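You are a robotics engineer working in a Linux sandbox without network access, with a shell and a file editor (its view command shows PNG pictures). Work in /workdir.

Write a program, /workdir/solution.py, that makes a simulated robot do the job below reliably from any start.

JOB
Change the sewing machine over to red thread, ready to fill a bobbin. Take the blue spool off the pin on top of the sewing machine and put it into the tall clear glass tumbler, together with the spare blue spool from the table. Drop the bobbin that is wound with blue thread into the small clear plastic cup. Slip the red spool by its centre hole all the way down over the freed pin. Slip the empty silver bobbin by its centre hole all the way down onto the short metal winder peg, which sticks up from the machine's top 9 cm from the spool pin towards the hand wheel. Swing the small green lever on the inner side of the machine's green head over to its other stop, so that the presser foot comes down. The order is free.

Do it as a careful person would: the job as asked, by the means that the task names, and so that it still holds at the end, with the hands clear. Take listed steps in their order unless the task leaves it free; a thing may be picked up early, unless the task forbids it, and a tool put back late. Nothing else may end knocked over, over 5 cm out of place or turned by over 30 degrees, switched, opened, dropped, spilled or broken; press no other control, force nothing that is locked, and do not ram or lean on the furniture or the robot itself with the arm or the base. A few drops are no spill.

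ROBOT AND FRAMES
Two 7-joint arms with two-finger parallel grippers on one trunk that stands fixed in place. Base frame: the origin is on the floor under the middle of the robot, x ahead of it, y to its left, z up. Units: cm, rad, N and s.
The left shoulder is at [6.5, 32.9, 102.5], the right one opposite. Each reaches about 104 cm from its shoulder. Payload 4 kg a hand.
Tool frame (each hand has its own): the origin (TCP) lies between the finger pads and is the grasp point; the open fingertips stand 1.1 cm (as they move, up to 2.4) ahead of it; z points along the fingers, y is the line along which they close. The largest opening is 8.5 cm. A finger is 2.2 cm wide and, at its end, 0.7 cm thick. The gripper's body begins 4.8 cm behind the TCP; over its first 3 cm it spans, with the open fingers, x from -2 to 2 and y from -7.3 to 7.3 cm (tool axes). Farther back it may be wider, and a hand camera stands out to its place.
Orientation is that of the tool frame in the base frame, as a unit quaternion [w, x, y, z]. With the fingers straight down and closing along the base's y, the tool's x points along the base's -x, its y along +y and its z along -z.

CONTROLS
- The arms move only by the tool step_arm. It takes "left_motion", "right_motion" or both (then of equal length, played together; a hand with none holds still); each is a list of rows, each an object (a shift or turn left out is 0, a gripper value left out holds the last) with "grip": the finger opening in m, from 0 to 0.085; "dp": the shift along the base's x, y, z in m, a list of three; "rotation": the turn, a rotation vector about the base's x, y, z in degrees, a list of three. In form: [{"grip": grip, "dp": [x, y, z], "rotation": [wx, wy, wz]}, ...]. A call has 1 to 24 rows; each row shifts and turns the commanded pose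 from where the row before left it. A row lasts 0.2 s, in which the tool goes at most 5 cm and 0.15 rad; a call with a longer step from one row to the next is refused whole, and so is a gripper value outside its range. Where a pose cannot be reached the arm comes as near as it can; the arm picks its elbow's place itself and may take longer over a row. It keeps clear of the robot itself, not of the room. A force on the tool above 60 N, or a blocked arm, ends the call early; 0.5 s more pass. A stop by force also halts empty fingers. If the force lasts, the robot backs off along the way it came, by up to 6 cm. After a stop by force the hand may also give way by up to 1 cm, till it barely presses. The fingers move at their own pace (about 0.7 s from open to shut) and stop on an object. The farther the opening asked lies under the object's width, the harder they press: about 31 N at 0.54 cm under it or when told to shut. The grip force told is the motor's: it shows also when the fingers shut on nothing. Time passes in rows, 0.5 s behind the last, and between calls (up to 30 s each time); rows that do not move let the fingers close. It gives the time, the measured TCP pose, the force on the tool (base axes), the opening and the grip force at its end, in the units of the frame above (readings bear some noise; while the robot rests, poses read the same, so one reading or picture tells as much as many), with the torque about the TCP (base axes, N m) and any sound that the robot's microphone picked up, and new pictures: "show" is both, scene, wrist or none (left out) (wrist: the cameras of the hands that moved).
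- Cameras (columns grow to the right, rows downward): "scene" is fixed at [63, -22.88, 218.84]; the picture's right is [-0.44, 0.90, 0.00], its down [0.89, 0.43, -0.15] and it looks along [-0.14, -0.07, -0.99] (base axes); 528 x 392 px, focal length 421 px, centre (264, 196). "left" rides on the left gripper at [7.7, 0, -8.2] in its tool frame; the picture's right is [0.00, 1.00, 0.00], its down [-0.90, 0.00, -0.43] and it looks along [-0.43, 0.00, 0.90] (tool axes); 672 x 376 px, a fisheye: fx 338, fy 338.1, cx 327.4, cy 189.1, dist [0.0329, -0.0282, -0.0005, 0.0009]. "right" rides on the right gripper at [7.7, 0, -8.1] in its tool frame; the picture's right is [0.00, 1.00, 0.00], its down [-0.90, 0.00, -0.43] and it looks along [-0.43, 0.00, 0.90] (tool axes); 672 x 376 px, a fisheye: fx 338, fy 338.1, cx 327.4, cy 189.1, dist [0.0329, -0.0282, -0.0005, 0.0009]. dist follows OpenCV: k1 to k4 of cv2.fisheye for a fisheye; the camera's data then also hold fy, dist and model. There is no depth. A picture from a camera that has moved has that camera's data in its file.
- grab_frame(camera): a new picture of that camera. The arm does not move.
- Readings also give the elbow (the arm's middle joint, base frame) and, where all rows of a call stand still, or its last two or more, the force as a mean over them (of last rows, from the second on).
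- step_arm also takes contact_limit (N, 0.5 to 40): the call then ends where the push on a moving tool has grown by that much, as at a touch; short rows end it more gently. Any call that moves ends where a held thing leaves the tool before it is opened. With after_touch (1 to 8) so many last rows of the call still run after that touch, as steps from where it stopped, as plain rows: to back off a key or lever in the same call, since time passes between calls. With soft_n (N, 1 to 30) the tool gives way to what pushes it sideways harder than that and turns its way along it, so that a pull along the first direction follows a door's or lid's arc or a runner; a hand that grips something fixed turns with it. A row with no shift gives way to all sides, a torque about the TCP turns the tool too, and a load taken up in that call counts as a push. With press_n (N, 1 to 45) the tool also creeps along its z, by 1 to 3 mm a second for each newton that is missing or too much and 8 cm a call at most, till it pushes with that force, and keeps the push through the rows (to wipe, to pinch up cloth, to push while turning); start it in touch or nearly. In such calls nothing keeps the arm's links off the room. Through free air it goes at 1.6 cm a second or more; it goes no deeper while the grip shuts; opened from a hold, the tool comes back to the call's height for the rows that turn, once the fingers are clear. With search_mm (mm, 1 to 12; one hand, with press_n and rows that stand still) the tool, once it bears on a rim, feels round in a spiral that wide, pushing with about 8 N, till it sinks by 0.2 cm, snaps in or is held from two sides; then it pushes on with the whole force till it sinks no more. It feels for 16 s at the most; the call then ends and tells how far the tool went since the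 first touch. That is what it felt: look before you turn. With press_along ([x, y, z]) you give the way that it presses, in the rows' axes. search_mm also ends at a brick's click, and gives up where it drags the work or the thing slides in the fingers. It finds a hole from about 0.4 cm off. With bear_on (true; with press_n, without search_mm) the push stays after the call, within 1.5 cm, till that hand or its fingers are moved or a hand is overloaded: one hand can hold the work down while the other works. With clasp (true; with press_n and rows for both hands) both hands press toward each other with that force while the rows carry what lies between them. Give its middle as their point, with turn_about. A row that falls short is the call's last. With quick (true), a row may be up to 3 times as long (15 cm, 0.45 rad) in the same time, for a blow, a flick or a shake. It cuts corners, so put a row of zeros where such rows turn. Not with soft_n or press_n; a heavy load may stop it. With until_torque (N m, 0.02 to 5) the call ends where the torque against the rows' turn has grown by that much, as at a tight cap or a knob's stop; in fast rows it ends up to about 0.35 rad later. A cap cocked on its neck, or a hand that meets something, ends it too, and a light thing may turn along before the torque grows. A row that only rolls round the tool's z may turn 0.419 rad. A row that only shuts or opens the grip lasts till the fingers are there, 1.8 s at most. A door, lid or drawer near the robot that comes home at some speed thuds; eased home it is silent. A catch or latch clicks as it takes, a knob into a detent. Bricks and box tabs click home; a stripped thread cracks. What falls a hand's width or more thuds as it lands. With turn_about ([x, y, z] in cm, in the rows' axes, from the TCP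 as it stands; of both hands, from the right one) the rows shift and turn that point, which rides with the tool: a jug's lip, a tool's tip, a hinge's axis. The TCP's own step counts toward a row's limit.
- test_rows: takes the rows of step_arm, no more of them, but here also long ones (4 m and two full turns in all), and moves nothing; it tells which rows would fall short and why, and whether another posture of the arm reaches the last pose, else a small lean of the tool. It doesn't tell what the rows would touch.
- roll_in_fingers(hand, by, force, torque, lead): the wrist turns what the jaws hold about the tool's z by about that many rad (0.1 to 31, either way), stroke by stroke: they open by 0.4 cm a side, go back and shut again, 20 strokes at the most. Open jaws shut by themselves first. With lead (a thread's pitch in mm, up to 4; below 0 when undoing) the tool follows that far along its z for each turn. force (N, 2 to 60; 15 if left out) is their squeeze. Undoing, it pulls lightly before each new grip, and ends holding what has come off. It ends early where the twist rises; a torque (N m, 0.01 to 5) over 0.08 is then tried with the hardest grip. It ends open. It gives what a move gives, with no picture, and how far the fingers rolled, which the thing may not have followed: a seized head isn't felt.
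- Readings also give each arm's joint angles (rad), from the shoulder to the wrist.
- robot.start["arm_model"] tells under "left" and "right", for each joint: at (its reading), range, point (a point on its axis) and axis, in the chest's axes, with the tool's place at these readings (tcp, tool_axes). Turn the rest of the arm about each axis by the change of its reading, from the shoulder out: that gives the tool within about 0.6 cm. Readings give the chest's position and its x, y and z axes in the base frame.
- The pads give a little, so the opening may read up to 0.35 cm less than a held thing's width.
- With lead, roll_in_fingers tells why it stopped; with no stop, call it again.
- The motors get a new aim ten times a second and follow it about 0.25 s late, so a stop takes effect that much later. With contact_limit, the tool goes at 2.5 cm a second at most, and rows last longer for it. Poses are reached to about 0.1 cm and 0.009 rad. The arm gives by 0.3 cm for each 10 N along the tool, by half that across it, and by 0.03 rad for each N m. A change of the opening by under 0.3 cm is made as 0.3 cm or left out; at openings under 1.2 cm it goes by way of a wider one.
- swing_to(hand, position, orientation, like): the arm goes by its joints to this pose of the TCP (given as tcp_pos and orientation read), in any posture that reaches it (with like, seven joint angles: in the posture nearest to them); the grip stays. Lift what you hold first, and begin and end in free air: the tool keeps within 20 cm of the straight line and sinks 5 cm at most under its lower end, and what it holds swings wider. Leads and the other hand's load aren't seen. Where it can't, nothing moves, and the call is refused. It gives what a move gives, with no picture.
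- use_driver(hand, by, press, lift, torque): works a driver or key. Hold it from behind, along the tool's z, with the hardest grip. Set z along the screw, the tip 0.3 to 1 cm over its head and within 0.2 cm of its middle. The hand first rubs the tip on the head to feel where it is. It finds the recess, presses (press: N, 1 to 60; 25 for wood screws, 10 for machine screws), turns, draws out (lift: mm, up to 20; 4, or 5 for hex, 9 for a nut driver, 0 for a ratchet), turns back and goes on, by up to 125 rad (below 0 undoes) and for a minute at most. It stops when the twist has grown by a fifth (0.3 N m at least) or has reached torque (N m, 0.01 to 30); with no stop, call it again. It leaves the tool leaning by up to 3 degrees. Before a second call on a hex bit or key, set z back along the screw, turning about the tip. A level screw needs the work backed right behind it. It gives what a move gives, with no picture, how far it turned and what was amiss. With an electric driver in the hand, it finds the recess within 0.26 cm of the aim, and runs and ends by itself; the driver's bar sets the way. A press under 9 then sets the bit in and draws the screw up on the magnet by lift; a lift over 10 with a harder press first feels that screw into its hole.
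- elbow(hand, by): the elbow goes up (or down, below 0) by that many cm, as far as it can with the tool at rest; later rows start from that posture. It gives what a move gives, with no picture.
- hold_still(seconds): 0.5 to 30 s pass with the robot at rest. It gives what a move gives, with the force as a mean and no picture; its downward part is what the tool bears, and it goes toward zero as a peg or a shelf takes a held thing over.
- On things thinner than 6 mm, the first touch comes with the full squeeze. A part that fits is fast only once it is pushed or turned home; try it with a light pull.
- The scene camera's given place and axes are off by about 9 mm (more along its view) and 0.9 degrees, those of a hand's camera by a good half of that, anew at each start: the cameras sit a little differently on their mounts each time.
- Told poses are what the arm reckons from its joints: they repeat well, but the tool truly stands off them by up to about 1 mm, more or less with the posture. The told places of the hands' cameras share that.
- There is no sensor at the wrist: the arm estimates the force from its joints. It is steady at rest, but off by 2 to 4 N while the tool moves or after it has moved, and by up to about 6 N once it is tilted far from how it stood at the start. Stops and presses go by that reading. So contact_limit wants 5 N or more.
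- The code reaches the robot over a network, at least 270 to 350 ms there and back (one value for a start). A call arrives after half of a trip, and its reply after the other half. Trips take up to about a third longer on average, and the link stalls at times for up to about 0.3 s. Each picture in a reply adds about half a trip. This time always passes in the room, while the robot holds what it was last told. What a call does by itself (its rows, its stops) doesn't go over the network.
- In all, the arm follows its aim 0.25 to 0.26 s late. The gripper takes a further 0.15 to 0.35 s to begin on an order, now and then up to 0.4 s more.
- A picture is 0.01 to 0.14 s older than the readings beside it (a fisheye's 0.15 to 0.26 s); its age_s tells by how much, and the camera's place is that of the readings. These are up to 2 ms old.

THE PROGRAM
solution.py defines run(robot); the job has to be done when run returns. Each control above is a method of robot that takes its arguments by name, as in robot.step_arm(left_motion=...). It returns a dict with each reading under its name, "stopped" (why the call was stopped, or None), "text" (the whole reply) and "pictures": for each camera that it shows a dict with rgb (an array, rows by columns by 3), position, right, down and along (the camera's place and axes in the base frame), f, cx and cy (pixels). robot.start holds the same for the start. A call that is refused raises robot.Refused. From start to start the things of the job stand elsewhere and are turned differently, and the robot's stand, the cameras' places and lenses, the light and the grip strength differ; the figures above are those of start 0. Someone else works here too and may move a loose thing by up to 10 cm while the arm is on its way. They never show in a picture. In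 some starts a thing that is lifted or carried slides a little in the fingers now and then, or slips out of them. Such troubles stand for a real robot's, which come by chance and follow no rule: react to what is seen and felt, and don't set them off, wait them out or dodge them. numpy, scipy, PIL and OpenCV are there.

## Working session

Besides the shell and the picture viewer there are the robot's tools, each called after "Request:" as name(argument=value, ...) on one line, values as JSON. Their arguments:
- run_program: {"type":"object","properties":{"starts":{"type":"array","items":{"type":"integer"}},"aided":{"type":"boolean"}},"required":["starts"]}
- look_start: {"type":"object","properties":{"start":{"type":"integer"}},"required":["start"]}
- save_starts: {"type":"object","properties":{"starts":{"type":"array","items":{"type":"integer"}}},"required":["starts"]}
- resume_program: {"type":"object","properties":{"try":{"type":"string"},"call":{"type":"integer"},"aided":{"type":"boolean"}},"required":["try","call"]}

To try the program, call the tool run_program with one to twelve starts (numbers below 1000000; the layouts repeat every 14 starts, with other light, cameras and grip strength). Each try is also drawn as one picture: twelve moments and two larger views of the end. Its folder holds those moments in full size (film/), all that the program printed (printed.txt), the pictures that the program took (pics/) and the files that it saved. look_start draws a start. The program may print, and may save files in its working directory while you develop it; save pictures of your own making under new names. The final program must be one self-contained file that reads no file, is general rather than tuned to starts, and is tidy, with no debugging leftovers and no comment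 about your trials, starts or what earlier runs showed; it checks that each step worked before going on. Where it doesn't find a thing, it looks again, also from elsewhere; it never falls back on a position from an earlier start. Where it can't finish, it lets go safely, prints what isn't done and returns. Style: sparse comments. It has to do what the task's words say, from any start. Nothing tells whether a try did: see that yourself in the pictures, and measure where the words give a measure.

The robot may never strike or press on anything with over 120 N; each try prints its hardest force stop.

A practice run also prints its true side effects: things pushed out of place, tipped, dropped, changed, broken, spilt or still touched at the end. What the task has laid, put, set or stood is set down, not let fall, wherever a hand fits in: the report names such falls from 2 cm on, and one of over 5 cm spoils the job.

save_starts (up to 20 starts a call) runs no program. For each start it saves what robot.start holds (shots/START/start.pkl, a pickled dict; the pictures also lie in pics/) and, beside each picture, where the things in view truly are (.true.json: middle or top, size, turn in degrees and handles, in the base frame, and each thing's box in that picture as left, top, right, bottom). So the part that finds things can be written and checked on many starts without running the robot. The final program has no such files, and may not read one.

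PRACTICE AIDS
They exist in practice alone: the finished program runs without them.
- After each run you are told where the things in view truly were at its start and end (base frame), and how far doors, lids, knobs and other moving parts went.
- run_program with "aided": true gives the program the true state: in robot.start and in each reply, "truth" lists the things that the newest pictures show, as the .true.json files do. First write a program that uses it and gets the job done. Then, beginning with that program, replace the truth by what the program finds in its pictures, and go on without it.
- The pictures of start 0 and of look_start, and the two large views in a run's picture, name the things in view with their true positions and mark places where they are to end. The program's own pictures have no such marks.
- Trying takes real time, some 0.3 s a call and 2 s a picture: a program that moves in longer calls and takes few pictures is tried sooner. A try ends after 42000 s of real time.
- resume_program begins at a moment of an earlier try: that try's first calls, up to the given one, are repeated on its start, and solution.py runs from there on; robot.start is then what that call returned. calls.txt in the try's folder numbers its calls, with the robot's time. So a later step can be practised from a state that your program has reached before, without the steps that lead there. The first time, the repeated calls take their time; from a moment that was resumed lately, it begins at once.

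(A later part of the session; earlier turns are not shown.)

```bash
cd /workdir/dev; cat parts/20_kin.py
```

```text
# ---------------------------------------------------------------- shapes and kinematics

PAD_SPHERES = 16


def finger_reach(opening):
    """How far the fingertips stand ahead of the TCP."""
    return np.sqrt(5.75 ** 2 - (opening / 2 - 0.57) ** 2) - 3.3


def hand_spheres(opening):
    """The hand as rows of x, y, z, radius in the tool frame, the pads first; the radii include a margin."""
    y, tip = opening / 2, finger_reach(opening)
    half = [(x, y + 0.35, tip - back, 0.42) for x in (-0.75, 0.75) for back in (0.35, 1.3, 2.3)]
    half += [(0, y + 0.9, tip - 1.3, 0.65), (0, y + 1.1, tip - 2.3, 0.8)]
    half += [(x, y + out, tip - back, 0.85) for x in (-0.7, 0.7) for out, back in ((0.8, 3.4), (1.6, 4.4))]
    knuckle = np.linspace([y + 2.5, tip - 5.3], [5.65 + 0.15 * y, -6.3 - 0.55 * y], 4)
    half += [(x, *place, 0.85) for x in (-0.7, 0.7) for place in knuckle]
    half += [(0, 4.3, -7.6, 2.0)] + [(x, y + 0.8, tip - 4.5, 0.8) for x in (-1.35, 1.35)] + [(0, y / 2 + 1, -5, 2.4)]
    half += [(8.4, 1.8, -10.3, 2.8), (6.3, 2.3, -16.3, 3.2)]
    middle = [(0, 0, -9.5, 4.6), (-3.8, 0, -10.6, 3.2)] + [(0, 0, z, 5.3) for z in (-14, -19, -25)]
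    pads = np.array(half[:8])
    return np.vstack([pads, pads * [1, -1, 1, 1], half[8:], np.array(half[8:]) * [1, -1, 1, 1], middle])


def finger_edges(opening):
    """Points on the outer edges of one finger, in the tool frame."""
    y, tip = opening / 2, finger_reach(opening)
    back = np.arange(0, 8, 0.1)
    edges = [(np.interp(back, [3.8, 3.9], [1.1, 1.35]), np.interp(back, [3.8, 4.7], [0.72, 3])),
             (np.interp(back, [3.8, 3.9], [0.75, 1.35]), np.interp(back, [0.5, 0.6, 3.9, 4.7], [0.72, 1.42, 1.42, 3]))]
    return np.vstack([np.column_stack([sign * x, y + out, tip - back]) for x, out in edges for sign in (-1, 1)])


def box_gap(points, boxes):
    boxes = np.asarray(boxes, np.float32)
    gap = np.full(points.shape[:-1], np.inf, np.float32)
    x, y, z = np.moveaxis(points.astype(np.float32), -1, 0)
    for box in boxes:
        square = 0
        for v, low, high in zip((x, y, z), box[0::2], box[1::2]):
            square = square + np.maximum(np.maximum(low - v, v - high), 0) ** 2
        gap = np.minimum(gap, square)
    return np.sqrt(gap)


def segment_gap(points, a, b):
    along = np.clip(np.sum((points - a) * (b - a), -1) / np.sum((b - a) ** 2, -1), 0, 1)
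    return np.linalg.norm(points - a - along[..., None] * (b - a), axis=-1)


def glide(p0, r0, p1, r1, shift=4.0, angle=0.14):
    """Poses along straight moves, the first left out; a leading batch axis stays in front."""
    spin = turn_between(r0, r1)
    n = int(np.ceil(max(np.linalg.norm(p1 - p0, axis=-1).max() / shift,
                        np.linalg.norm(spin, axis=-1).max() / angle, 1)))
    shares = np.arange(1, n + 1) / n
    return (np.stack([p0 + s * (p1 - p0) for s in shares], -2),
            np.stack([turn(s * spin) @ r0 for s in shares], -3))


class Chain:
    """Kinematics of one arm, for many postures at once."""

    def __init__(self, model, chest):
        self.low, self.high = np.array(model['range']).T
        self.points, self.axes = np.array(model['point']) + chest, unit(np.array(model['axis']))
        self.tcp = np.array(model['tcp']) + chest
        self.tool = Rotation.from_matrix(np.array(model['tool_axes']).T).as_matrix()
        stretched = self.forward(-np.array([model['at']]))
        self.tcp, self.tool, self.points, self.axes = (part[0] for part in stretched)
        self.shoulder = self.points[1]

    def forward(self, q):
        """TCP, tool axes, joint points and joint axes."""
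        r, t = np.tile(np.eye(3), (len(q), 1, 1)), np.zeros((len(q), 3))
        points, axes = [], []
        for point, axis, angle in zip(self.points, self.axes, q.T):
            points.append(r @ point + t)
            axes.append(r @ axis)
            k = np.cross(np.eye(3), axis)
            r = r @ (np.eye(3) + np.sin(angle)[:, None, None] * k + (1 - np.cos(angle))[:, None, None] * (k @ k))
            t = points[-1] - r @ point
        return r @ self.tcp + t, r @ self.tool, np.stack(points, 1), np.stack(axes, 1)

    def follow(self, q, p, r, rounds=2):
        """Least joint motion to the poses, as the robot makes it, and what is left of the way."""
        for _ in range(rounds):
            tcp, tool, points, axes = self.forward(q)
            error = np.hstack([(p - tcp) / 30, np.cross(tool, r, axis=-2).sum(-1) / 2])
            jac = np.concatenate([np.cross(axes, tcp[:, None] - points) / 30, axes], 2)
            gram = np.swapaxes(jac, 1, 2) @ jac + 1e-4 * np.eye(6)
            step = (jac @ np.linalg.solve(gram, error[..., None]))[..., 0]
            q = q + step / np.maximum(1, np.abs(step).max(1, keepdims=True) / 0.4)
        return q, np.linalg.norm(error, axis=1)

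    def postures(self, p, r):
        """Postures with the elbow up for each pose, and the pose that each belongs to."""
        upper, fore = np.diff(self.points[[1, 3, 5], 2])
        swivels = rad(np.arange(-75, 76, 15))
        owner = np.repeat(np.arange(len(p)), len(swivels))
        swivel = np.tile(swivels, len(p))[:, None]
        line = p[owner] - (self.tcp[2] - self.points[5, 2]) * r[owner, :, 2] - self.shoulder
        span = np.linalg.norm(line, axis=1, keepdims=True)
        keep = (span[:, 0] > 26) & (span[:, 0] < upper + fore - 0.2)
        owner, swivel, line, span = owner[keep], swivel[keep], line[keep], span[keep]
        if not len(owner):
            return np.zeros((0, 7)), owner
        along = (upper ** 2 - fore ** 2 + span ** 2) / (2 * span)
        side = unit(np.cross(UP, line))
        out = np.cos(swivel) * np.cross(unit(line), side) + np.sin(swivel) * side
        elbow = along * unit(line) + np.sqrt(upper ** 2 - along ** 2) * out
        a, b = unit(elbow), unit(line - elbow)
        hinge = unit(np.cross(a, b))
        top = Rotation.from_matrix(np.stack([np.cross(hinge, a), hinge, a], 2))
        low = np.stack([np.cross(hinge, b), hinge, b], 1)
        wrist = Rotation.from_matrix(low @ r[owner] @ self.tool.T)
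        bend = np.arccos(np.sum(a * b, 1, keepdims=True))
        both = [[e, e * [1, -1, 1] + [np.pi, 0, np.pi]] for e in (top.as_euler('ZYZ'), wrist.as_euler('ZYZ'))]
        q = np.vstack([np.hstack([s, bend, w]) for s in both[0] for w in both[1]])
        q = (q * np.sign(self.axes.sum(1)) + np.pi) % (2 * np.pi) - np.pi
        owner = np.tile(owner, 4)
        keep = self.slack(q) > 0
        q, miss = self.follow(q[keep], p[owner[keep]], r[owner[keep]], 4)
        return q[miss < 0.01], owner[keep][miss < 0.01]

    def slack(self, q):
        """How far the joints stay from their ends and the elbow from being straight."""
        return np.minimum(np.minimum(q - self.low, self.high - q).min(-1) - 0.08, q[..., 3] - 0.3)

    @staticmethod
    def link_spheres(points):
        shoulder, elbow, wrist = points[:, 1], points[:, 3], points[:, 5]
        centres = [shoulder + s * (elbow - shoulder) for s in np.linspace(0.2, 1, 6)]
        centres += [elbow + s * (wrist - elbow) for s in np.linspace(0.25, 1, 4)]
        return np.stack(centres, 1), np.array([7, 7, 7, 7, 7, 8.5, 6.5, 6.5, 6.5, 7])


@dataclass(eq=False)
class Thing:
    kind: Kind
    centre: np.ndarray = None
    axis: np.ndarray = field(default_factory=UP.copy)
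    track: list = field(default_factory=list)

    @property
    def upright(self):
        return abs(self.axis[2]) > 0.9

    @property
    def least_fit(self):
        return self.kind.least_fit + 0.08 * (not self.upright)

    @property
    def top(self):
        return self.centre + self.axis * self.kind.height / 2

    @property
    def foot(self):
        return self.centre - self.axis * self.kind.height / 2

    def gap(self, points):
        along = (points - self.centre) @ self.axis
        across = np.linalg.norm(points - self.centre - along[..., None] * self.axis, axis=-1)
        return np.hypot(np.maximum(np.abs(along) - self.kind.height / 2, 0), np.maximum(across - self.kind.radius, 0))

    def apart(self, other):
        return np.linalg.norm(self.centre - other.centre)

    def carried_by(self, p, r):
        return Thing(self.kind, p + r @ self.centre, r @ self.axis)

    def seen_from(self, p, r):
        return Thing(self.kind, (self.centre - p) @ r, self.axis @ r)


def standing_on(kind, foot):
    return Thing(kind, foot + kind.height / 2 * UP)


class World:
    """Where the machine and the loose things are believed to be; doubt is how far off the machine may be."""

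    def __init__(self):
        self.origin, self.yaw, self.doubt, self.things = np.zeros(3), 0.0, 0.0, []

    @property
    def axes(self):
        return turn(self.yaw * UP)

    def to_base(self, points):
        return np.asarray(points, float) @ self.axes.T + self.origin

    def to_machine(self, points):
        return (points - self.origin) @ self.axes

    def align(self, pin, peg):
        self.origin = pin * [1, 1, 0]
        self.yaw = azimuth_of(peg - pin) - azimuth_of(PEG_FOOT)

    def forget(self, thing):
        self.things = [other for other in self.things if other is not thing]

    def place(self, thing, found):
        self.forget(thing)
        self.things.append(thing)
        thing.centre, thing.axis, thing.track = found.centre, found.axis, []

    def gap(self, points, skip=()):
        boxes = ROOM_BOXES + [box for name, box in MACHINE_BOXES.items() if name not in skip]
        gap = box_gap(self.to_machine(points), boxes) - self.doubt
        low = points[..., 2] < 125
        near, rest = points[low], gap[low]
        for thing in self.things:
            if thing not in skip:
                rest = np.minimum(rest, thing.gap(near))
        gap[low] = rest
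        return gap

    def off_tray(self, points):
        """How far the points lie from the tray, seen from above."""
        return box_gap(self.to_machine(points) * [1, 1, 0] + TRAY_EDGE * UP, [MACHINE_BOXES['tray']])

    def hides(self, point, eye, skip=()):
        line = point + unit(eye - point) * np.arange(1.5, np.linalg.norm(eye - point), 0.5)[:, None]
        return bool(np.any(self.gap(line, ('pin', 'peg', *skip)) + self.doubt <= 1e-3))
```

```bash
cd /workdir/dev; cat parts/25_see.py parts/27_eyes.py
```

```text
# ---------------------------------------------------------------- finding things

def ramp(values, low, high):
    return np.clip((values - low) / (high - low), 0, 1)


def level_grid(xs, ys, z):
    return np.stack([*np.meshgrid(xs, ys), np.full((len(ys), len(xs)), z)], -1)


def find_machine(picture):
    """The machine's rough place by its cream top and green tray on the wood, and how well that fits."""
    xs, ys, near = np.arange(-60, 160.0), np.arange(-160, 160.0), np.arange(-48, 49.0)
    white = np.log(np.percentile(picture.rgb[..., 1], 97) + 6)
    patches = [(109, [(-15, 22, -3, 7)]), (87, [(8, 34, 11, 19), (24, 34, -7, 11)]),
               (TABLE_Z, [(-24, 39, 20, 30), (-24, 7, 12, 20), (35, 39, -10, 20), (-20, 34, -15, -8)])]
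    maps = []
    for k, (z, _) in enumerate(patches):
        grid = level_grid(xs, ys, z)
        red, green, _ = np.moveaxis(picture.colours(grid), -1, 0)
        pale = ramp(green, white - 0.6, white - 0.3) * ramp(red - green, -0.1, -0.04)
        likeness = (pale, ramp(green - red, 0.04, 0.12), ramp(red - green, 0.08, 0.18))[k]
        maps.append(np.where(picture.frames(grid), np.maximum(likeness, 0.4 * pale), 0.3).astype(np.float32))
    best = (0, None, None)
    for yaw in rad(np.arange(0, 360, 3)):
        local = level_grid(near, near, 0) @ turn(yaw * UP)
        score = 1
        for likeness, (_, boxes) in zip(maps, patches):
            inside = (box_gap(local, [(*box, -1, 1) for box in boxes]) == 0).astype(np.float32)
            score = score * cv2.filter2D(likeness, -1, inside / inside.sum())
        row, column = np.unravel_index(score.argmax(), score.shape)
        if score.max() > best[0]:
            best = (score.max(), np.array([xs[column], ys[row], 0]), yaw)
    return best


def spokes_of(thing, eye):
    """The thing's axis turned toward the eye, and directions round it, starting toward the eye."""
    view = eye - thing.centre
    axis = thing.axis if view @ thing.axis > 0 else -thing.axis
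    facing = unit(np.cross(axis, np.cross(view, axis) + 1e-4))
    angles = np.linspace(0, 2 * np.pi, 48, endpoint=False)[:, None]
    return axis, np.cos(angles) * facing + np.sin(angles) * np.cross(axis, facing)


def past_top(thing, axis, points, eye):
    """Which points the eye sees beside the thing's near end."""
    end = thing.centre + axis * (thing.kind.height / 2 - thing.kind.flange)
    share = ((end - points) @ axis) / ((eye - points) @ axis)
    crossing = points + share[:, None] * (eye - points)
    return (share > 1) | (np.linalg.norm(crossing - end, axis=1) > thing.kind.radius + 0.12)


def outline(thing, eye):
    """Points on the edges that the eye sees of the thing, the edges' directions there, and weights."""
    kind = thing.kind
    axis, spokes = spokes_of(thing, eye)
    round_it, end = np.cross(axis, spokes), axis * kind.height / 2
    near, far, lip = thing.centre + end, thing.centre - end, kind.flange * axis
    facing = spokes @ (eye - thing.centre) > kind.radius
    ring = near + (kind.rim or kind.radius) * spokes - facing[:, None] * lip
    if not kind.hole:
        return ring, round_it, np.ones(len(spokes))
    open_end = unit(eye - near) @ axis > 0.3
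    parts = [(ring, round_it, facing | open_end), (near + kind.hole * spokes, round_it, np.full(len(spokes), 0.7 * open_end))]
    lower = [(far + kind.radius * spokes, round_it, 0.6 * facing), (far + lip + kind.core * spokes, round_it, 0.6 * facing)]
    grazing = kind.core / max(spokes[0] @ (eye - thing.centre), kind.core)
    for sign in (-1, 1):
        side = grazing * spokes[0] + sign * np.sqrt(1 - grazing ** 2) * round_it[0]
        line = np.linspace(far + 2 * lip, near - 2 * lip, int(3 * kind.height)) + kind.core * side
        lower.append((line, np.tile(axis, (len(line), 1)), np.full(len(line), 0.6 * (grazing < 1))))
    parts += [(points, along, weights * past_top(thing, axis, points, eye)) for points, along, weights in lower]
    return tuple(np.concatenate(column) for column in zip(*parts))


def settle(picture, thing, freedoms, inertia=0.01):
    """Fits the thing's outline to the picture, and tells from 0 to 1 how well it fits.

    Each row of freedoms is a shift and a turn by which the thing may be off either way.
    """
    freedoms = np.array(freedoms, float)
    grid = np.stack(np.meshgrid(*[np.linspace(-1, 1, 9)] * len(freedoms)), -1).reshape(-1, len(freedoms))
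    thing, moved, fit = replace(thing), np.zeros(len(freedoms)), 0.0
    for scale in (1, 0.4, 0.15, 0.05, 0.02):
        points, along, weights = outline(thing, picture.position)
        keep = (weights > 0) & picture.shows(points)
        if weights[keep].sum() < 0.12 * weights.sum():
            return thing, 0.0
        points, along, weights = points[keep], along[keep], weights[keep] / weights[keep].sum()
        pixels = picture.project(points)
        across = unit(picture.project(points + 0.01 * along) - pixels) @ [[0, 1], [-1, 0]]
        nudges = freedoms[:, None, :3] + np.cross(freedoms[:, None, 3:], points - thing.centre)
        effect = np.sum((picture.project(points + 0.01 * nudges) - pixels) * across, -1) * 100 * scale
        blur = max(0.8, np.abs(effect).max() / 7)
        span = np.ceil(np.abs(effect).sum(0).max() + 4 * blur)
        profile = picture.sample(pixels[:, None] + np.arange(-span, span + 0.1, 0.25)[:, None] * across[:, None])
        if thing.kind.rim:
            blur = max(blur, 0.1 * picture.focal[0] / picture.distance(thing.top))
            bend = ndimage.gaussian_filter1d(profile.mean(-1), 4 * blur, order=2) * (4 * blur) ** 2
            contrast = 3 * np.maximum(-thing.kind.rim_shade * bend, 0)
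        else:
            slope = ndimage.gaussian_filter1d(profile, 4 * blur, 1, order=1) * 4 * blur
            contrast = np.linalg.norm(2 * slope - slope.mean(-1, keepdims=True), axis=-1)
        match = contrast / (contrast + 2 + 0.08 * profile.mean((1, 2))[:, None])
        at = 4 * (grid @ effect + span)
        rows, left = np.arange(len(points)), at.astype(int)
        fits = (match[rows, left] + (at - left) * np.diff(match)[rows, left]) @ weights
        best = np.argmax(fits - inertia * np.sum((moved + scale * grid) ** 2, 1))
        step, moved, fit = scale * grid[best] @ freedoms, moved + scale * grid[best], fits[best]
        thing.centre, thing.axis = thing.centre + step[:3], turn(step[3:]) @ thing.axis
    return thing, float(fit)


def sliding(distance):
    return distance * np.eye(6)[:2]


def settle_lying(picture, kind, place):
    """Fits a reel that lies on its side near a place, whichever way it points."""
    freedoms = [*sliding(0.5 * kind.radius), np.r_[0, 0, 0, 0.25 * UP]]
    return max((settle(picture, Thing(kind, place, heading(a)), freedoms) for a in AZIMUTHS[:12]), key=lambda pair: pair[1])


def ring_places(picture, world, radius, z, area):
    """Likely middles of level circles within an area of the machine frame, best first."""
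    grid = world.to_base(level_grid(np.arange(*area[:2], 0.1), np.arange(*area[2:], 0.1), z))
    down, right = np.gradient(cv2.GaussianBlur(picture.colours(grid), (0, 0), 0.8), axis=(0, 1))
    slope = right + 1j * down
    usable = picture.frames(grid) & (picture.distance(grid) < min(52, 2.8 * (picture.position[2] - z)))
    grain = usable * (slope ** 2).sum(-1) / ((np.abs(slope) ** 2).sum(-1) + 0.025 ** 2)
    near = 0.1 * np.arange(-int(10 * radius) - 4, int(10 * radius) + 5)
    offsets = near + 1j * near[:, None]
    ring = np.exp(-0.5 * ((np.abs(offsets) - radius) / 0.12) ** 2)
    kernel = ring * np.exp(2j * np.angle(offsets)) / ring.sum()
    score = sum(cv2.filter2D(part(grain), -1, part(kernel)) for part in (np.real, np.imag))
    peaks = (score == ndimage.maximum_filter(score, 15)) & (score > 0.3)
    return grid[peaks][np.argsort(-score[peaks])]


def area_round(world, point, reach):
    x, y, _ = world.to_machine(point)
    return x - reach, x + reach, y - reach, y + reach


def end_colour(picture, thing):
    axis, spokes = spokes_of(thing, picture.position)
    return np.median(picture.colours(thing.centre + axis * thing.kind.height / 2 + 0.68 * thing.kind.radius * spokes), 0)


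def is_there(picture, thing, fit):
    """Whether the fitted outline is a real thing; a standing reel has to show a pale end with a hole in it."""
    kind = thing.kind
    axis, spokes = spokes_of(thing, picture.position)
    near = thing.centre + axis * kind.height / 2
    if fit < thing.least_fit or picture.shows(near + kind.radius * spokes).mean() < 0.55:
        return False
    if not thing.upright:
        return picture.shows(outline(thing, picture.position)[0]).mean() > 0.7
    if not kind.hole:
        return True
    face = end_colour(picture, thing)
    hole = np.percentile(picture.colours(near + 0.5 * kind.hole * spokes), 30, axis=0)
    return abs(face[0] - face[1]) < 0.16 and face[2] - face[0] < 0.15 and (face - hole).max() > 0.25


def fits_in_place(picture, thing):
    return settle(picture, thing, sliding(0.25))[1] >= thing.least_fit


def is_gone(picture, thing):
    """Whether enough of the thing's place is in view to tell that it is not there."""
    return picture.shows(outline(thing, picture.position)[0]).mean() > 0.18 and not fits_in_place(picture, thing)


def tints(picture, points):
    """Colours in which shadows count little."""
    colours = picture.colours(points)
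    return colours - 0.75 * colours.mean(-1, keepdims=True)


def is_alone(picture, thing):
    """Whether the ground all round the thing is of one colour."""
    ring = thing.centre + 2.2 * thing.kind.radius * np.array([heading(a) for a in AZIMUTHS])
    shown, ground = picture.shows(ring), tints(picture, ring)
    if shown.mean() < 0.6:
        return False
    return np.percentile(np.linalg.norm(ground[shown] - np.median(ground[shown], 0), axis=1), 90) < 0.11


def kind_by_thread(picture, thing):
    """Which spool or bobbin it is, or None where its thread is not in plain view."""
    kind, eye = thing.kind, picture.position
    if not kind.hole:
        return kind
    axis, spokes = spokes_of(thing, eye)
    lengths = np.linspace(-1, 1, 9)[:, None, None] * (kind.height / 2 - kind.flange - 0.15)
    side = (thing.centre + lengths * axis + 0.87 * kind.radius * spokes[np.arange(-5, 6)]).reshape(-1, 3)
    side = side[past_top(thing, axis, side, eye) & picture.shows(side)]
    is_spool = kind.height == RED_SPOOL.height
    if len(side) < 15 or picture.distance(thing.centre) > 47 or unit(eye - thing.centre) @ axis > (0.96 if is_spool else 0.87):
        return None
    red, green, blue = np.median(picture.colours(side), 0)
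    if is_spool:
        return BLUE_SPOOL if blue - red > 0.15 else RED_SPOOL if red - green > 0.55 else None
    if not thing.upright:
        return BLUE_BOBBIN if blue - red > 0.15 else EMPTY_BOBBIN if blue - red < -0.15 and is_alone(picture, thing) else None
    face = end_colour(picture, thing)
    bluer = blue - red - (face[2] - face[0])
    return BLUE_BOBBIN if bluer > 0.27 else EMPTY_BOBBIN if bluer < 0.1 else None


def standing(picture, world, kind, level, area, margin=0.08):
    """Things of this shape that stand on a level and fit with a margin to spare, best first."""
    found = []
    for top in ring_places(picture, world, kind.rim or kind.radius, level + kind.height, area)[:8]:
        thing, fit = settle(picture, standing_on(kind, top - kind.height * UP), sliding(0.3))
        if is_there(picture, thing, fit - margin):
            found.append((fit, thing))
    return [thing for _, thing in sorted(found, key=lambda pair: -pair[0])]


def odd_places(picture, world, radius, z, area):
    """Places in plain view on a level that stand out from their surroundings, best first."""
    grid = world.to_base(level_grid(np.arange(*area[:2], 0.2), np.arange(*area[2:], 0.2), z))
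    middle = cv2.GaussianBlur(tints(picture, grid), (0, 0), 3.5 * radius)
    round_it = [np.roll(middle, np.rint(13 * radius * heading(a)[:2]).astype(int), (0, 1)) for a in AZIMUTHS[::3]]
    score = np.min(np.linalg.norm(round_it - middle, axis=-1), 0) * picture.frames(grid) * (picture.distance(grid) < 42)
    peaks = (score == ndimage.maximum_filter(score, 15)) & (score > 0.05)
    places = grid[peaks][np.argsort(-score[peaks])]
    return [place for place in places[picture.shows(places)] if not world.hides(place, picture.position)]


def lying(picture, world, kind, level, area):
    """Reels of this shape that lie on their side on a level, best first."""
    found = []
    for place in odd_places(picture, world, kind.radius, level + 0.87 * kind.radius, area)[:7]:
        thing, fit = settle_lying(picture, kind, place)
        if is_there(picture, thing, fit) and kind_by_thread(picture, thing):
            found.append((fit, thing))
    return [thing for _, thing in sorted(found, key=lambda pair: -pair[0])]


def share_of(picture, points, channel, least):
    """The share of the points at which green (1) or blue (2) outweighs red."""
    colours = picture.colours(points)
    return np.mean(picture.shows(points) & (colours[:, channel] - colours[:, 0] > least))


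def floor_of(vessel, height):
    """Points that fill the vessel's inside at a height."""
    grid = level_grid(*[np.linspace(-0.62, 0.62, 41) * vessel.kind.radius] * 2, 0).reshape(-1, 3)
    return vessel.foot + height * UP + grid[np.linalg.norm(grid, axis=1) < 0.62 * vessel.kind.radius]


def holds_bobbin(picture, cup):
    """Whether a bobbin's hole or thread shows dark against the cup's pale floor."""
    points = floor_of(cup, 1.2)
    red = picture.colours(points)[:, 0]
    return np.mean(picture.shows(points) & (red < np.median(red) - 0.6)) > 0.004


def find_pin_and_winder(picture, world):
    """The spool on the pin and the winder, which is told from other marks by the green slider beside it."""
    for spool in standing(picture, world, BLUE_SPOOL, PIN_FOOT[2], (-11, 11, -11, 11), margin=0):
        for top in ring_places(picture, world, WINDER.radius, PEG_FOOT[2], area_round(world, spool.centre, 11))[:12]:
            guess = World()
            guess.align(spool.centre, top)
            slider = guess.to_base(SLIDER_TOP + 0.3 * np.array([heading(a) for a in AZIMUTHS]))
            fits = np.linalg.norm(guess.to_base(PEG_FOOT) - top) < 0.7 and np.cos(guess.yaw - world.yaw) > 0.7
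            if fits and share_of(picture, slider, 1, 0.06) > 0.6:
                return spool, standing_on(WINDER, top - WINDER.height * UP)
    return None


def heading_error(picture, world):
    """How far the machine is turned from its believed heading, by the tray's front edge; 0 if that is not in view."""
    xs, ys = np.arange(16, 33.0), TRAY_FRONT + np.arange(-2, 2, 0.05)
    from_front = world.to_machine(picture.position)[1] > TRAY_FRONT
    grid = world.to_base(level_grid(xs, ys, TRAY_UNDERSIDE if from_front else TRAY_EDGE))
    green = picture.colours(grid) @ [-1, 1, 0]
    usable = picture.shows(grid[[0, -1]]).all(0) & (picture.distance(grid[0]) < 45)
    usable &= green[:8].mean(0) - green[-8:].mean(0) > 0.2
    errors = (ys[ndimage.gaussian_filter1d(green, 3, 0, order=1).argmin(0)] - TRAY_FRONT) / xs
    error = np.median(errors[usable]) if usable.any() else 0.0
    return error if np.sum(usable & (np.abs(errors - error) < 0.005)) >= 8 else 0.0


def lever_is_down(picture, world):
    """Whether the lever's outer part shows green against the bed where it lies at its lower stop."""
    points = LEVER_PIVOT + np.linspace(0.68, 0.84, 9)[:, None] * LEVER_LENGTH * [0, np.cos(LEVER_DOWN), np.sin(LEVER_DOWN)]
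    bed, *lines = (picture.colours(world.to_base(points + [aside, 0, 0])) @ [-1, 1, 0] for aside in (-1.7, -0.35, 0, 0.35))
    return any(np.mean(line > np.median(bed) + 0.08) > 0.7 for line in lines)


# ---------------------------------------------------------------- keeping track

MOUNT_SPREAD = np.array([0.5, 0.5, 0.5, 0.009, 0.009, 0.009])
FARTHEST_MOVE = 12.0


@dataclass
class Sighting:
    """The ray to a thing's top in the camera's own axes, with the camera's told pose."""
    camera: int
    position: np.ndarray
    axes: np.ndarray
    ray: np.ndarray
    z: float


def landings(sightings):
    """A function that gives, for the cameras' mounts, where the rays meet their levels and how long they are."""
    camera, position, axes, ray, z = map(np.array, zip(*(vars(sighting).values() for sighting in sightings)))

    def land(mounts):
        eye = position + np.einsum('nij,nj->ni', axes, mounts[camera, :3])
        way = np.einsum('nij,njk,nk->ni', axes, turn(mounts[:, 3:])[camera], ray)
        length = (z - eye[:, 2]) / way[:, 2]
        return (eye + length[:, None] * way)[:, :2], length
    return land


class Eyes:
    """Keeps the world up to date from the hand cameras, and learns how these sit on their mounts."""

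    def __init__(self, link, world):
        self.link, self.world = link, world
        self.mounts, self.tracks, self.calibrated = np.zeros((2, 6)), [], set()
        self.loose, self.fixed, self.seen, self.unnamed = [], [], [], []

    def ignore(self, thing):
        self.loose, self.fixed = ([other for other in group if other is not thing] for group in (self.loose, self.fixed))

    def take(self, arm):
        return Picture(self.link.frame(arm.side), self.mounts[arm.index], arm)

    def look(self, arm):
        """Takes a picture and follows the load, the things on the machine and the loose things in it."""
        picture, world, self.seen, self.unnamed = self.take(arm), self.world, [], []
        if arm.load:
            self.fit_load(picture, arm)
        for thing in self.fixed + [thing for thing in self.loose if thing in world.things]:
            self.confirm(picture, arm, thing)
        for shape in (TUMBLER, CUP, RED_SPOOL, BLUE_BOBBIN):
            missing = [thing for thing in self.loose if thing.kind.radius == shape.radius and thing not in self.seen]
            for found in standing(picture, world, shape, TABLE_Z, TABLE_AREA) if missing else []:
                self.claim(picture, arm, found, [thing for thing in missing if thing not in self.seen])
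        for thing, finder, (level, area) in product(self.loose, (standing, lying), LEVELS):
            if thing.kind.hole and thing.centre is not None and thing not in world.things:
                for found in finder(picture, world, thing.kind, level, area):
                    self.claim(picture, arm, found, [thing] * (thing not in self.seen))
        self.calibrate()
        if arm in self.calibrated:
            world.yaw += 0.7 * heading_error(picture, world)
        return picture

    def leeway(self, picture, arm, thing):
        return 0.4 + picture.distance(thing.top) * (0.01 if arm in self.calibrated else 0.04)

    def confirm(self, picture, arm, thing):
        if picture.distance(thing.top) > 52 or self.world.hides(thing.top, picture.position, (thing,)):
            return
        if thing.upright:
            found, fit = settle(picture, thing, sliding(self.leeway(picture, arm, thing) / 1.5))
        else:
            found, fit = settle_lying(picture, thing.kind, thing.centre)
        if is_there(picture, found, fit) and kind_by_thread(picture, found) in (None, thing.kind):
            self.record(picture, arm, thing, found)

    def claim(self, picture, arm, found, missing):
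        """Takes what was found for a missing thing that has been moved or had no known place."""
        kind, world = kind_by_thread(picture, found), self.world
        through = found.top + [[0], [2]] * unit(found.top - picture.position)
        known = [thing for thing in world.things if thing not in missing]
        if world.hides(found.top, picture.position, missing) or any(thing.gap(through).min() < 0.5 for thing in known):
            return
        shifts = {thing: thing.apart(found) if thing in world.things else FARTHEST_MOVE for thing in missing}
        suited = [thing for thing in missing if (kind == thing.kind if kind else shifts[thing] < FARTHEST_MOVE)]
        if not suited:
            self.unnamed += [found] * (kind is None)
            return
        thing = min(suited, key=shifts.get)
        if shifts[thing] > 1.5 * self.leeway(picture, arm, found) or not thing.upright:
            too_far = thing.kind.rim and shifts[thing] > FARTHEST_MOVE
            if thing in world.things and (too_far or fits_in_place(picture, thing)):
                return
            world.place(thing, found)
        for other in missing:
            if other is not thing and shifts[other] < found.kind.radius:
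                world.forget(other)
        self.record(picture, arm, thing, found)

    def record(self, picture, arm, thing, found):
        self.seen.append(thing)
        if not found.upright:
            self.world.place(thing, found)
            return
        if not thing.track:
            self.tracks.append(thing.track)
        ray = unit(found.top - picture.position) @ picture.axes
        thing.track.append(Sighting(arm.index, *picture.told, ray, found.top[2]))

    def calibrate(self):
        """Finds the mounts for which all rays to the same thing meet, and places the things by them."""
        tracks = [track for track in self.tracks if len(track) > 1]
        if tracks:
            land = landings(sum(tracks, []))
            owner = np.repeat(np.arange(len(tracks)), [len(track) for track in tracks])
            places, length = land(self.mounts)
            spread = np.hypot(0.04, 0.0015 * length)[:, None]

            def misses(x):
                off = land(x[:12].reshape(2, 6) * MOUNT_SPREAD)[0] - x[12:].reshape(-1, 2)[owner]
                return np.r_[(off / spread).ravel(), x[:12]]
            first = np.r_[(self.mounts / MOUNT_SPREAD).ravel(), places[np.searchsorted(owner, range(len(tracks)))].ravel()]
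            self.mounts = least_squares(misses, first, loss='soft_l1', max_nfev=30).x[:12].reshape(2, 6) * MOUNT_SPREAD
        for thing in self.fixed + self.world.things:
            if thing.track:
                places, length = landings(thing.track)(self.mounts)
                # The arm's own error changes with its posture, so the latest sighting counts most.
                weights = 1 / np.hypot(0.002 * length, np.r_[np.full(len(length) - 1, 0.15), 0]) ** 2
                thing.centre = np.r_[np.average(places, 0, weights), thing.centre[2]]

    def fit_load(self, picture, arm, proof=0.07):
        """Measures how the load sits in the fingers; a slide along its axis or a tilt has to fit better by proof."""
        p, r = arm.pose
        held, picture.load = arm.load.carried_by(p, r), None
        forward = np.cross(r[:, 1], held.axis)
        sideways = [np.r_[0.4 * held.kind.radius * forward, 0, 0, 0], np.r_[0.2 * r[:, 1], 0, 0, 0]]
        found, fit = settle(picture, held, sideways)
        slid, better = settle(picture, held, sideways + [np.r_[0.6 * held.axis, 0, 0, 0], np.r_[0, 0, 0, 0.2 * r[:, 1]]])
        if better > fit + proof:
            found, fit = slid, better
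        if fit > 0.4:
            arm.load = found.seen_from(p, r)
        picture.load = arm.load

    def inside(self, picture, vessel, kind, floor):
        """The reels that stand in a vessel."""
        area = area_round(self.world, vessel.centre, vessel.kind.radius + 1)
        found = standing(picture, self.world, kind, floor, area, margin=0)
        return [thing for thing in found if np.linalg.norm((thing.centre - vessel.centre)[:2]) < vessel.kind.radius - kind.radius]
```

```bash
cd /workdir/dev; cat parts/30_arm.py
```

```text
# ---------------------------------------------------------------- moving the arms

@dataclass(eq=False)
class Option:
    """One way to do a step: the hand's poses, of which the first lies in free air."""
    poses: list
    cost: float = 0.0

    def change_to(self, other):
        (p0, r0), (p1, r1) = self.poses[2], other.poses[2]
        return np.hypot(np.linalg.norm(p1 - p0), 4 * np.linalg.norm(turn_between(r0, r1)))


@dataclass
class Ways:
    """The options for a step, the fingers' opening in it, and what they may come close to."""
    options: list
    opening: float = None
    skip: tuple = ()


@dataclass
class Plan:
    option: Option
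    posture: np.ndarray
    cost: float
    route: list = None


def raised(pose, by):
    return pose[0] + by * UP, pose[1]


def paths(options):
    """Positions and axes at short intervals along each option."""
    p, r = (np.array([[pose[k] for pose in option.poses] for option in options]) for k in (0, 1))
    legs = [glide(p[:, k], r[:, k], p[:, k + 1], r[:, k + 1], 3.0) for k in range(p.shape[1] - 1)]
    return [np.concatenate(part, 1) for part in zip((p[:, :1], r[:, :1]), *legs)]


class Link:
    """The robot, with its latest readings."""

    def __init__(self, robot):
        self.robot, self.last = robot, robot.start

    def call(self, control, **arguments):
        try:
            self.last = getattr(self.robot, control)(**arguments)
        except self.robot.Refused as refusal:
            raise NoWay(str(refusal)) from refusal
        return self.last

    def frame(self, camera):
        return self.robot.grab_frame(camera=camera)['pictures'][camera]


class Arm:
    """Plans and makes one arm's moves, while the other arm rests in the posture it began in."""

    def __init__(self, link, world, index):
        self.link, self.world, self.index, self.side = link, world, index, ('left', 'right')[index]
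        start = link.robot.start
        self.chain = Chain(start['arm_model'][self.side], np.array(start['chest position']))
        self.aim = self.rest_pose = self.pose
        self.rest = self.q
        self.other = self.load = None
        self.random = np.random.default_rng(0)

    def reading(self, name):
        return np.array(self.link.last[f'{self.side}_{name}'])

    @property
    def pose(self):
        w, x, y, z = self.reading('orientation')
        return self.reading('tcp_pos'), Rotation.from_quat([x, y, z, w]).as_matrix()

    @property
    def q(self):
        return self.reading('joint angles')

    @property
    def opening(self):
        return float(self.reading('opening'))

    def hand_gap(self, p, r, spheres, skip=()):
        centres = p[..., None, :] + spheres[:, :3] @ np.swapaxes(r, -1, -2)
        return (self.world.gap(centres, skip) - spheres[:, 3]).min(-1)

    def travel_gap(self, p, r):
        """Clearance of hand and load from all that is known, and from whatever may stand on the table."""
        spheres = hand_spheres(self.opening)
        if self.load:
            kind = self.load.kind
            ends = [self.load.centre + s * max(kind.height / 2 - 1, 0) * self.load.axis for s in (-1, 1)]
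            spheres = np.vstack([spheres, [(*end, kind.radius + 0.3) for end in ends]])
        lowest = (p[..., 2:] + r[..., 2, :] @ spheres[:, :3].T - spheres[:, 3]).min(-1)
        return np.minimum(self.hand_gap(p, r, spheres), lowest - TRAVEL_Z)

    def body_gap(self, q):
        """Clearance of the links from the room, and of links and hand from the robot itself."""
        p, r, points, _ = self.chain.forward(q)
        links, radii = Chain.link_spheres(points)
        gap = (self.world.gap(links) - radii).min(1)
        hand = p[:, None] + np.array([[0, 0, -4], [0, 0, -13], [0, 0, -22], [8, 0, -10]]) @ np.swapaxes(r, 1, 2)
        body, radii = np.concatenate([links, hand], 1), np.r_[radii, 7.5, 6, 6, 7]
        gap = np.minimum(gap, (box_gap(body, ROBOT_BOXES) - radii).min(1))
        shoulder = self.chain.shoulder
        for end in (shoulder - 30 * UP, points[:, 3:4]):
            gap = np.minimum(gap, (segment_gap(body[:, -4:], shoulder, end) - radii[-4:] - 7).min(1))
        tcp, _, far, _ = self.other.chain.forward(self.other.rest[None])
        line = [far[0, 1] - 30 * UP, far[0, 1], far[0, 3], far[0, 5], tcp[0]]
        for a, b, radius in zip(line, line[1:], (7, 8, 8, 12)):
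            gap = np.minimum(gap, (segment_gap(body, a, b) - radii - radius).min(1))
        return gap

    def rehearse(self, q, p, r):
        """Follows each row of poses from its posture: the cost (inf where it fails), the last postures."""
        q, worst = q.copy(), np.zeros(len(q))
        for k in range(p.shape[1]):
            live = np.isfinite(worst)
            if not live.any():
                break
            moved, miss = self.chain.follow(q[live], p[live, k], r[live, k], 3)
            slack, gap = self.chain.slack(moved), self.body_gap(moved)
            jump = np.abs(moved - q[live]).max(1)
            cost = 6 * np.maximum(0.35 - slack, 0) + 0.3 * np.maximum(5 - gap, 0) + 4 * np.maximum(jump - 0.25, 0)
            cost[(miss > 0.01) | (slack < 0) | (gap < 0) | (jump > 0.6)] = np.inf
            worst[live], q[live] = np.maximum(worst[live], cost), moved
        return worst, q

    def travel_cost(self, q):
        way = np.abs(q - self.q)
        return 0.5 * way.max(-1) + 0.2 * way.sum(-1)

    def option_costs(self, ways, p, r):
        """What each option costs for the hand alone; inf where it would hit something."""
        spheres = hand_spheres(ways.opening or self.opening)
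        gap = self.hand_gap(p, r, spheres, ways.skip).min(1)
        crowding = np.maximum(2 - self.hand_gap(p, r, spheres[PAD_SPHERES:], ways.skip).min(1), 0)
        return np.where(gap > -0.2, [option.cost for option in ways.options] + 0.8 * crowding - 25 * np.minimum(gap, 0), np.inf)

    def is_clear(self, ways, option):
        spheres = hand_spheres(ways.opening or self.opening)
        return self.hand_gap(*paths([option]), spheres, ways.skip).min() > -0.4

    def plans(self, ways):
        """The workable options with their postures, cheapest first."""
        if not ways.options:
            return []
        p, r = paths(ways.options)
        cost = self.option_costs(ways, p, r)
        free = np.flatnonzero(np.isfinite(cost))
        q, owner = self.chain.postures(p[free, 0], r[free, 0])
        owner = free[owner]
        total = cost[owner] + self.travel_cost(q)
        best = np.argsort(total)[:600]
        q, owner = q[best], owner[best]
        total = total[best] + self.rehearse(q, p[owner], r[owner])[0] + 0.5
        return [Plan(ways.options[owner[k]], q[k], total[k]) for k in np.argsort(total) if np.isfinite(total[k])]

    def effort(self, ways):
        return min((plan.cost for plan in self.plans(ways)), default=np.inf)

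    def routes_to(self, p1, r1):
        """Straight moves from here to a pose: direct, or over a raised level."""
        p0, r0 = self.aim
        yield [(p1, r1)]
        front = self.world.axes[:, 1]
        for level in (100, 108, 116, 124):
            a, b = (np.r_[p[:2], max(p[2], level)] for p in (p0, p1))
            if level > min(p0[2], p1[2]):
                yield [(a, r0), (b, r1), (p1, r1)]
                ahead = [p + front * max(24 - self.world.to_machine(p)[1], 0) for p in (a, b)]
                yield [(a, r0), (ahead[0], r0), (ahead[1], r1), (b, r1), (p1, r1)]

    def keeps_clear(self, p, r, goal, margin):
        """Whether the hand keeps the margin, which shrinks toward both ends of its way."""
        here = min(self.travel_gap(*self.aim), 0) + np.linalg.norm(p - self.aim[0], axis=1) / 4
        there = np.linalg.norm(p - goal, axis=1) / 4
        return bool(np.all(self.travel_gap(p, r) > np.minimum(np.minimum(here, there), margin) - 0.2))

    def straight_plan(self, ways, option):
        """A plan that gets to the option by straight moves, if there is one."""
        p, r = paths([option])
        for route in self.routes_to(*option.poses[0]):
            stops = [self.aim] + route
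            way = [np.concatenate(part) for part in zip(*(glide(*a, *b) for a, b in zip(stops, stops[1:])))]
            if self.keeps_clear(*way, p[0, 0], 1.7):
                strain, end = self.rehearse(self.q[None], way[0][None], way[1][None])
                cost = strain / 3 + self.rehearse(end, p, r)[0] + self.travel_cost(end)
                cost += self.option_costs(replace(ways, options=[option]), p, r)
                if np.isfinite(cost[0]):
                    return Plan(option, end[0], cost[0], route)
        return None

    def swing_is_clear(self, q0, q1, goal):
        shares = np.linspace(0, 1, int(np.abs(q1 - q0).max() / 0.05) + 2)[1:, None]
        q = q0 + shares * (q1 - q0)
        return np.all(self.body_gap(q) > -0.3) and self.keeps_clear(*self.chain.forward(q)[:2], goal, 3.0)

    def joint_route(self, posture):
        """Postures that lead clear of everything to the given one, by as few detours as will do."""
        goal = self.chain.forward(posture[None])[0][0]
        if self.swing_is_clear(self.q, posture, goal):
            return [posture]
        ends = []
        for q in (self.q, posture):
            p, r = self.chain.forward(q[None])[:2]
            back = unit(np.r_[self.chain.shoulder[:2] - p[0, :2], 0])
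            high, miss = self.chain.follow(q[None], p + 10 * UP + 6 * back, r, 8)
            good = miss[0] < 0.01 and self.chain.slack(high)[0] > 0 and self.swing_is_clear(q, high[0], goal)
            ends.append(high[0] if good else q)
        if self.swing_is_clear(*ends, goal):
            return ends + [posture]
        vias = ends[0] + self.random.uniform(0.2, 0.8, (600, 1)) * (ends[1] - ends[0])
        vias += self.random.normal(size=(600, 7)) * self.random.uniform(0.1, 0.8, (600, 1))
        good = (self.body_gap(vias) > 1) & (self.travel_gap(*self.chain.forward(vias)[:2]) > 4)
        vias = vias[good & (self.chain.slack(vias) > 0)]
        length = sum(np.linalg.norm((vias - q) * [2, 2, 2, 2, 1, 1, 1], axis=1) for q in ends)
        for via in vias[np.argsort(length)][:120]:
            if self.swing_is_clear(ends[0], via, goal) and self.swing_is_clear(via, ends[1], goal):
                return [ends[0], via, ends[1], posture]
        return None

    def swing(self, posture, pose=None):
        start = self.q
        if pose is None and np.abs(posture - start).max() < 0.01:
            return
        p, r = self.chain.forward(start + np.linspace(0, 1, 21)[:, None] * (posture - start))[:2]
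        stray = np.linalg.norm(p - np.linspace(p[0], p[-1], 21), axis=1).max()
        if stray > 12 or p[:, 2].min() < min(p[0, 2], p[-1, 2]) - 3:
            self.swing((start + posture) / 2)
            self.swing(posture, pose)
            return
        p, r = pose or (p[-1], r[-1])
        x, y, z, w = Rotation.from_matrix(r).as_quat().tolist()
        self.link.call('swing_to', hand=self.side, position=p.tolist(), orientation=[w, x, y, z], like=posture.tolist())
        self.aim = (p, r)
        self.check_arrival()

    def swing_round(self, posture, pose):
        route = self.joint_route(posture)
        if route is None:
            raise NoWay('no clear way leads there')
        for q in route[:-1]:
            self.swing(q)
        self.swing(posture, pose)

    def reach(self, ways):
        """Brings the hand to the first pose of the best option, and returns that option."""
        plans = self.plans(ways)
        straight = [self.straight_plan(ways, option) for option in list(dict.fromkeys(p.option for p in plans))[:4]]
        setting_out = self.aim
        for plan in sorted(plans[:8] + [plan for plan in straight if plan], key=lambda plan: plan.cost):
            if plan.route and self.aim is setting_out:
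                self.move(*plan.route)
                return plan.option
            with suppress(NoWay):
                self.swing_round(plan.posture, plan.option.poses[0])
                return plan.option
        raise NoWay('no clear way leads there')

    def back_off(self):
        """Leaves tight quarters, straight up or else backward."""
        p, r = self.aim
        for way in (UP, -r[:, 2]):
            path = p + np.arange(0, 25, 0.5)[:, None] * way
            free, gaps = self.travel_gap(path, r) > 1, self.hand_gap(path, r, hand_spheres(self.opening))
            end = np.argmax(free)
            if free[end] and gaps[:end + 1].min() > min(gaps[0], 0) - 0.3:
                self.move((path[end], r), shift=1.5)
                return

    def park(self):
        self.back_off()
        try:
            self.swing_round(self.rest, self.rest_pose)
        except NoWay:
            self.reach(Ways([Option([(self.rest_pose[0], tool_axes(azimuth, 0))]) for azimuth in AZIMUTHS]))
            self.rest, self.rest_pose = self.q, self.aim

    def check_arrival(self):
        stopped = self.link.last['stopped']
        p, r = self.pose
        if stopped or np.linalg.norm(p - self.aim[0]) > 0.8 or np.linalg.norm(turn_between(r, self.aim[1])) > 0.06:
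            self.aim = (p, r)
            raise Trouble(f'the {self.side} hand did not arrive: {stopped}')

    def rows(self, poses, shift):
        """Rows in the steps that the robot resolves, so that the aim stays its commanded pose."""
        rows = []
        for pose in poses:
            for p, r in zip(*glide(*self.aim, *pose, shift)):
                step = np.round(p - self.aim[0], 2)
                spin = np.round(np.degrees(turn_between(self.aim[1], r)), 2)
                self.aim = (self.aim[0] + step, turn(rad(spin)) @ self.aim[1])
                rows.append({'dp': (step / 100).tolist(), 'rotation': spin.tolist()})
        return rows

    def play(self, rows, **limits):
        """Tells whether the rows were stopped; a load that is gone is a trouble."""
        stopped = any(self.link.call('step_arm', **{f'{self.side}_motion': rows[k:k + 24]}, **limits)['stopped']
                      for k in range(0, len(rows), 24))
        if stopped:
            self.aim = self.pose
        if self.load and self.opening < 1.4 * self.load.kind.radius:
            raise Trouble(f'the {self.load.kind.name} left the fingers')
        return stopped

    def move(self, *poses, shift=4.0):
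        self.play(self.rows(poses, shift))
        self.check_arrival()

    def feel(self, *poses, limit=8.0):
        """A slow move that ends at a touch; tells whether there was one."""
        return self.play(self.rows(poses, 0.5), contact_limit=limit)

    def press(self, *places, shift=0.25):
        """Aims at places that the hand may be kept from, and returns where it rests."""
        if self.play(self.rows([(place, self.aim[1]) for place in places], shift) + [{}]):
            raise Trouble(f'the {self.side} hand was stopped: {self.link.last["stopped"]}')
        return self.pose[0]

    def creep(self, goal, give, step):
        """Goes down step by step till the hand lags behind by give more than before; tells whether it did."""
        lag = self.pose[0][2] - self.aim[0][2]
        places = glide(*self.aim, goal, self.aim[1], step)[0]
        return any(self.press(place)[2] - place[2] > lag + give for place in places)

    def ease(self):
        """Stops pressing down."""
        self.press(np.r_[self.aim[0][:2], self.pose[0][2]], shift=0.5)

    def grip(self, opening):
        self.link.call('step_arm', **{f'{self.side}_motion': [{'grip': float(opening) / 100}]})
```

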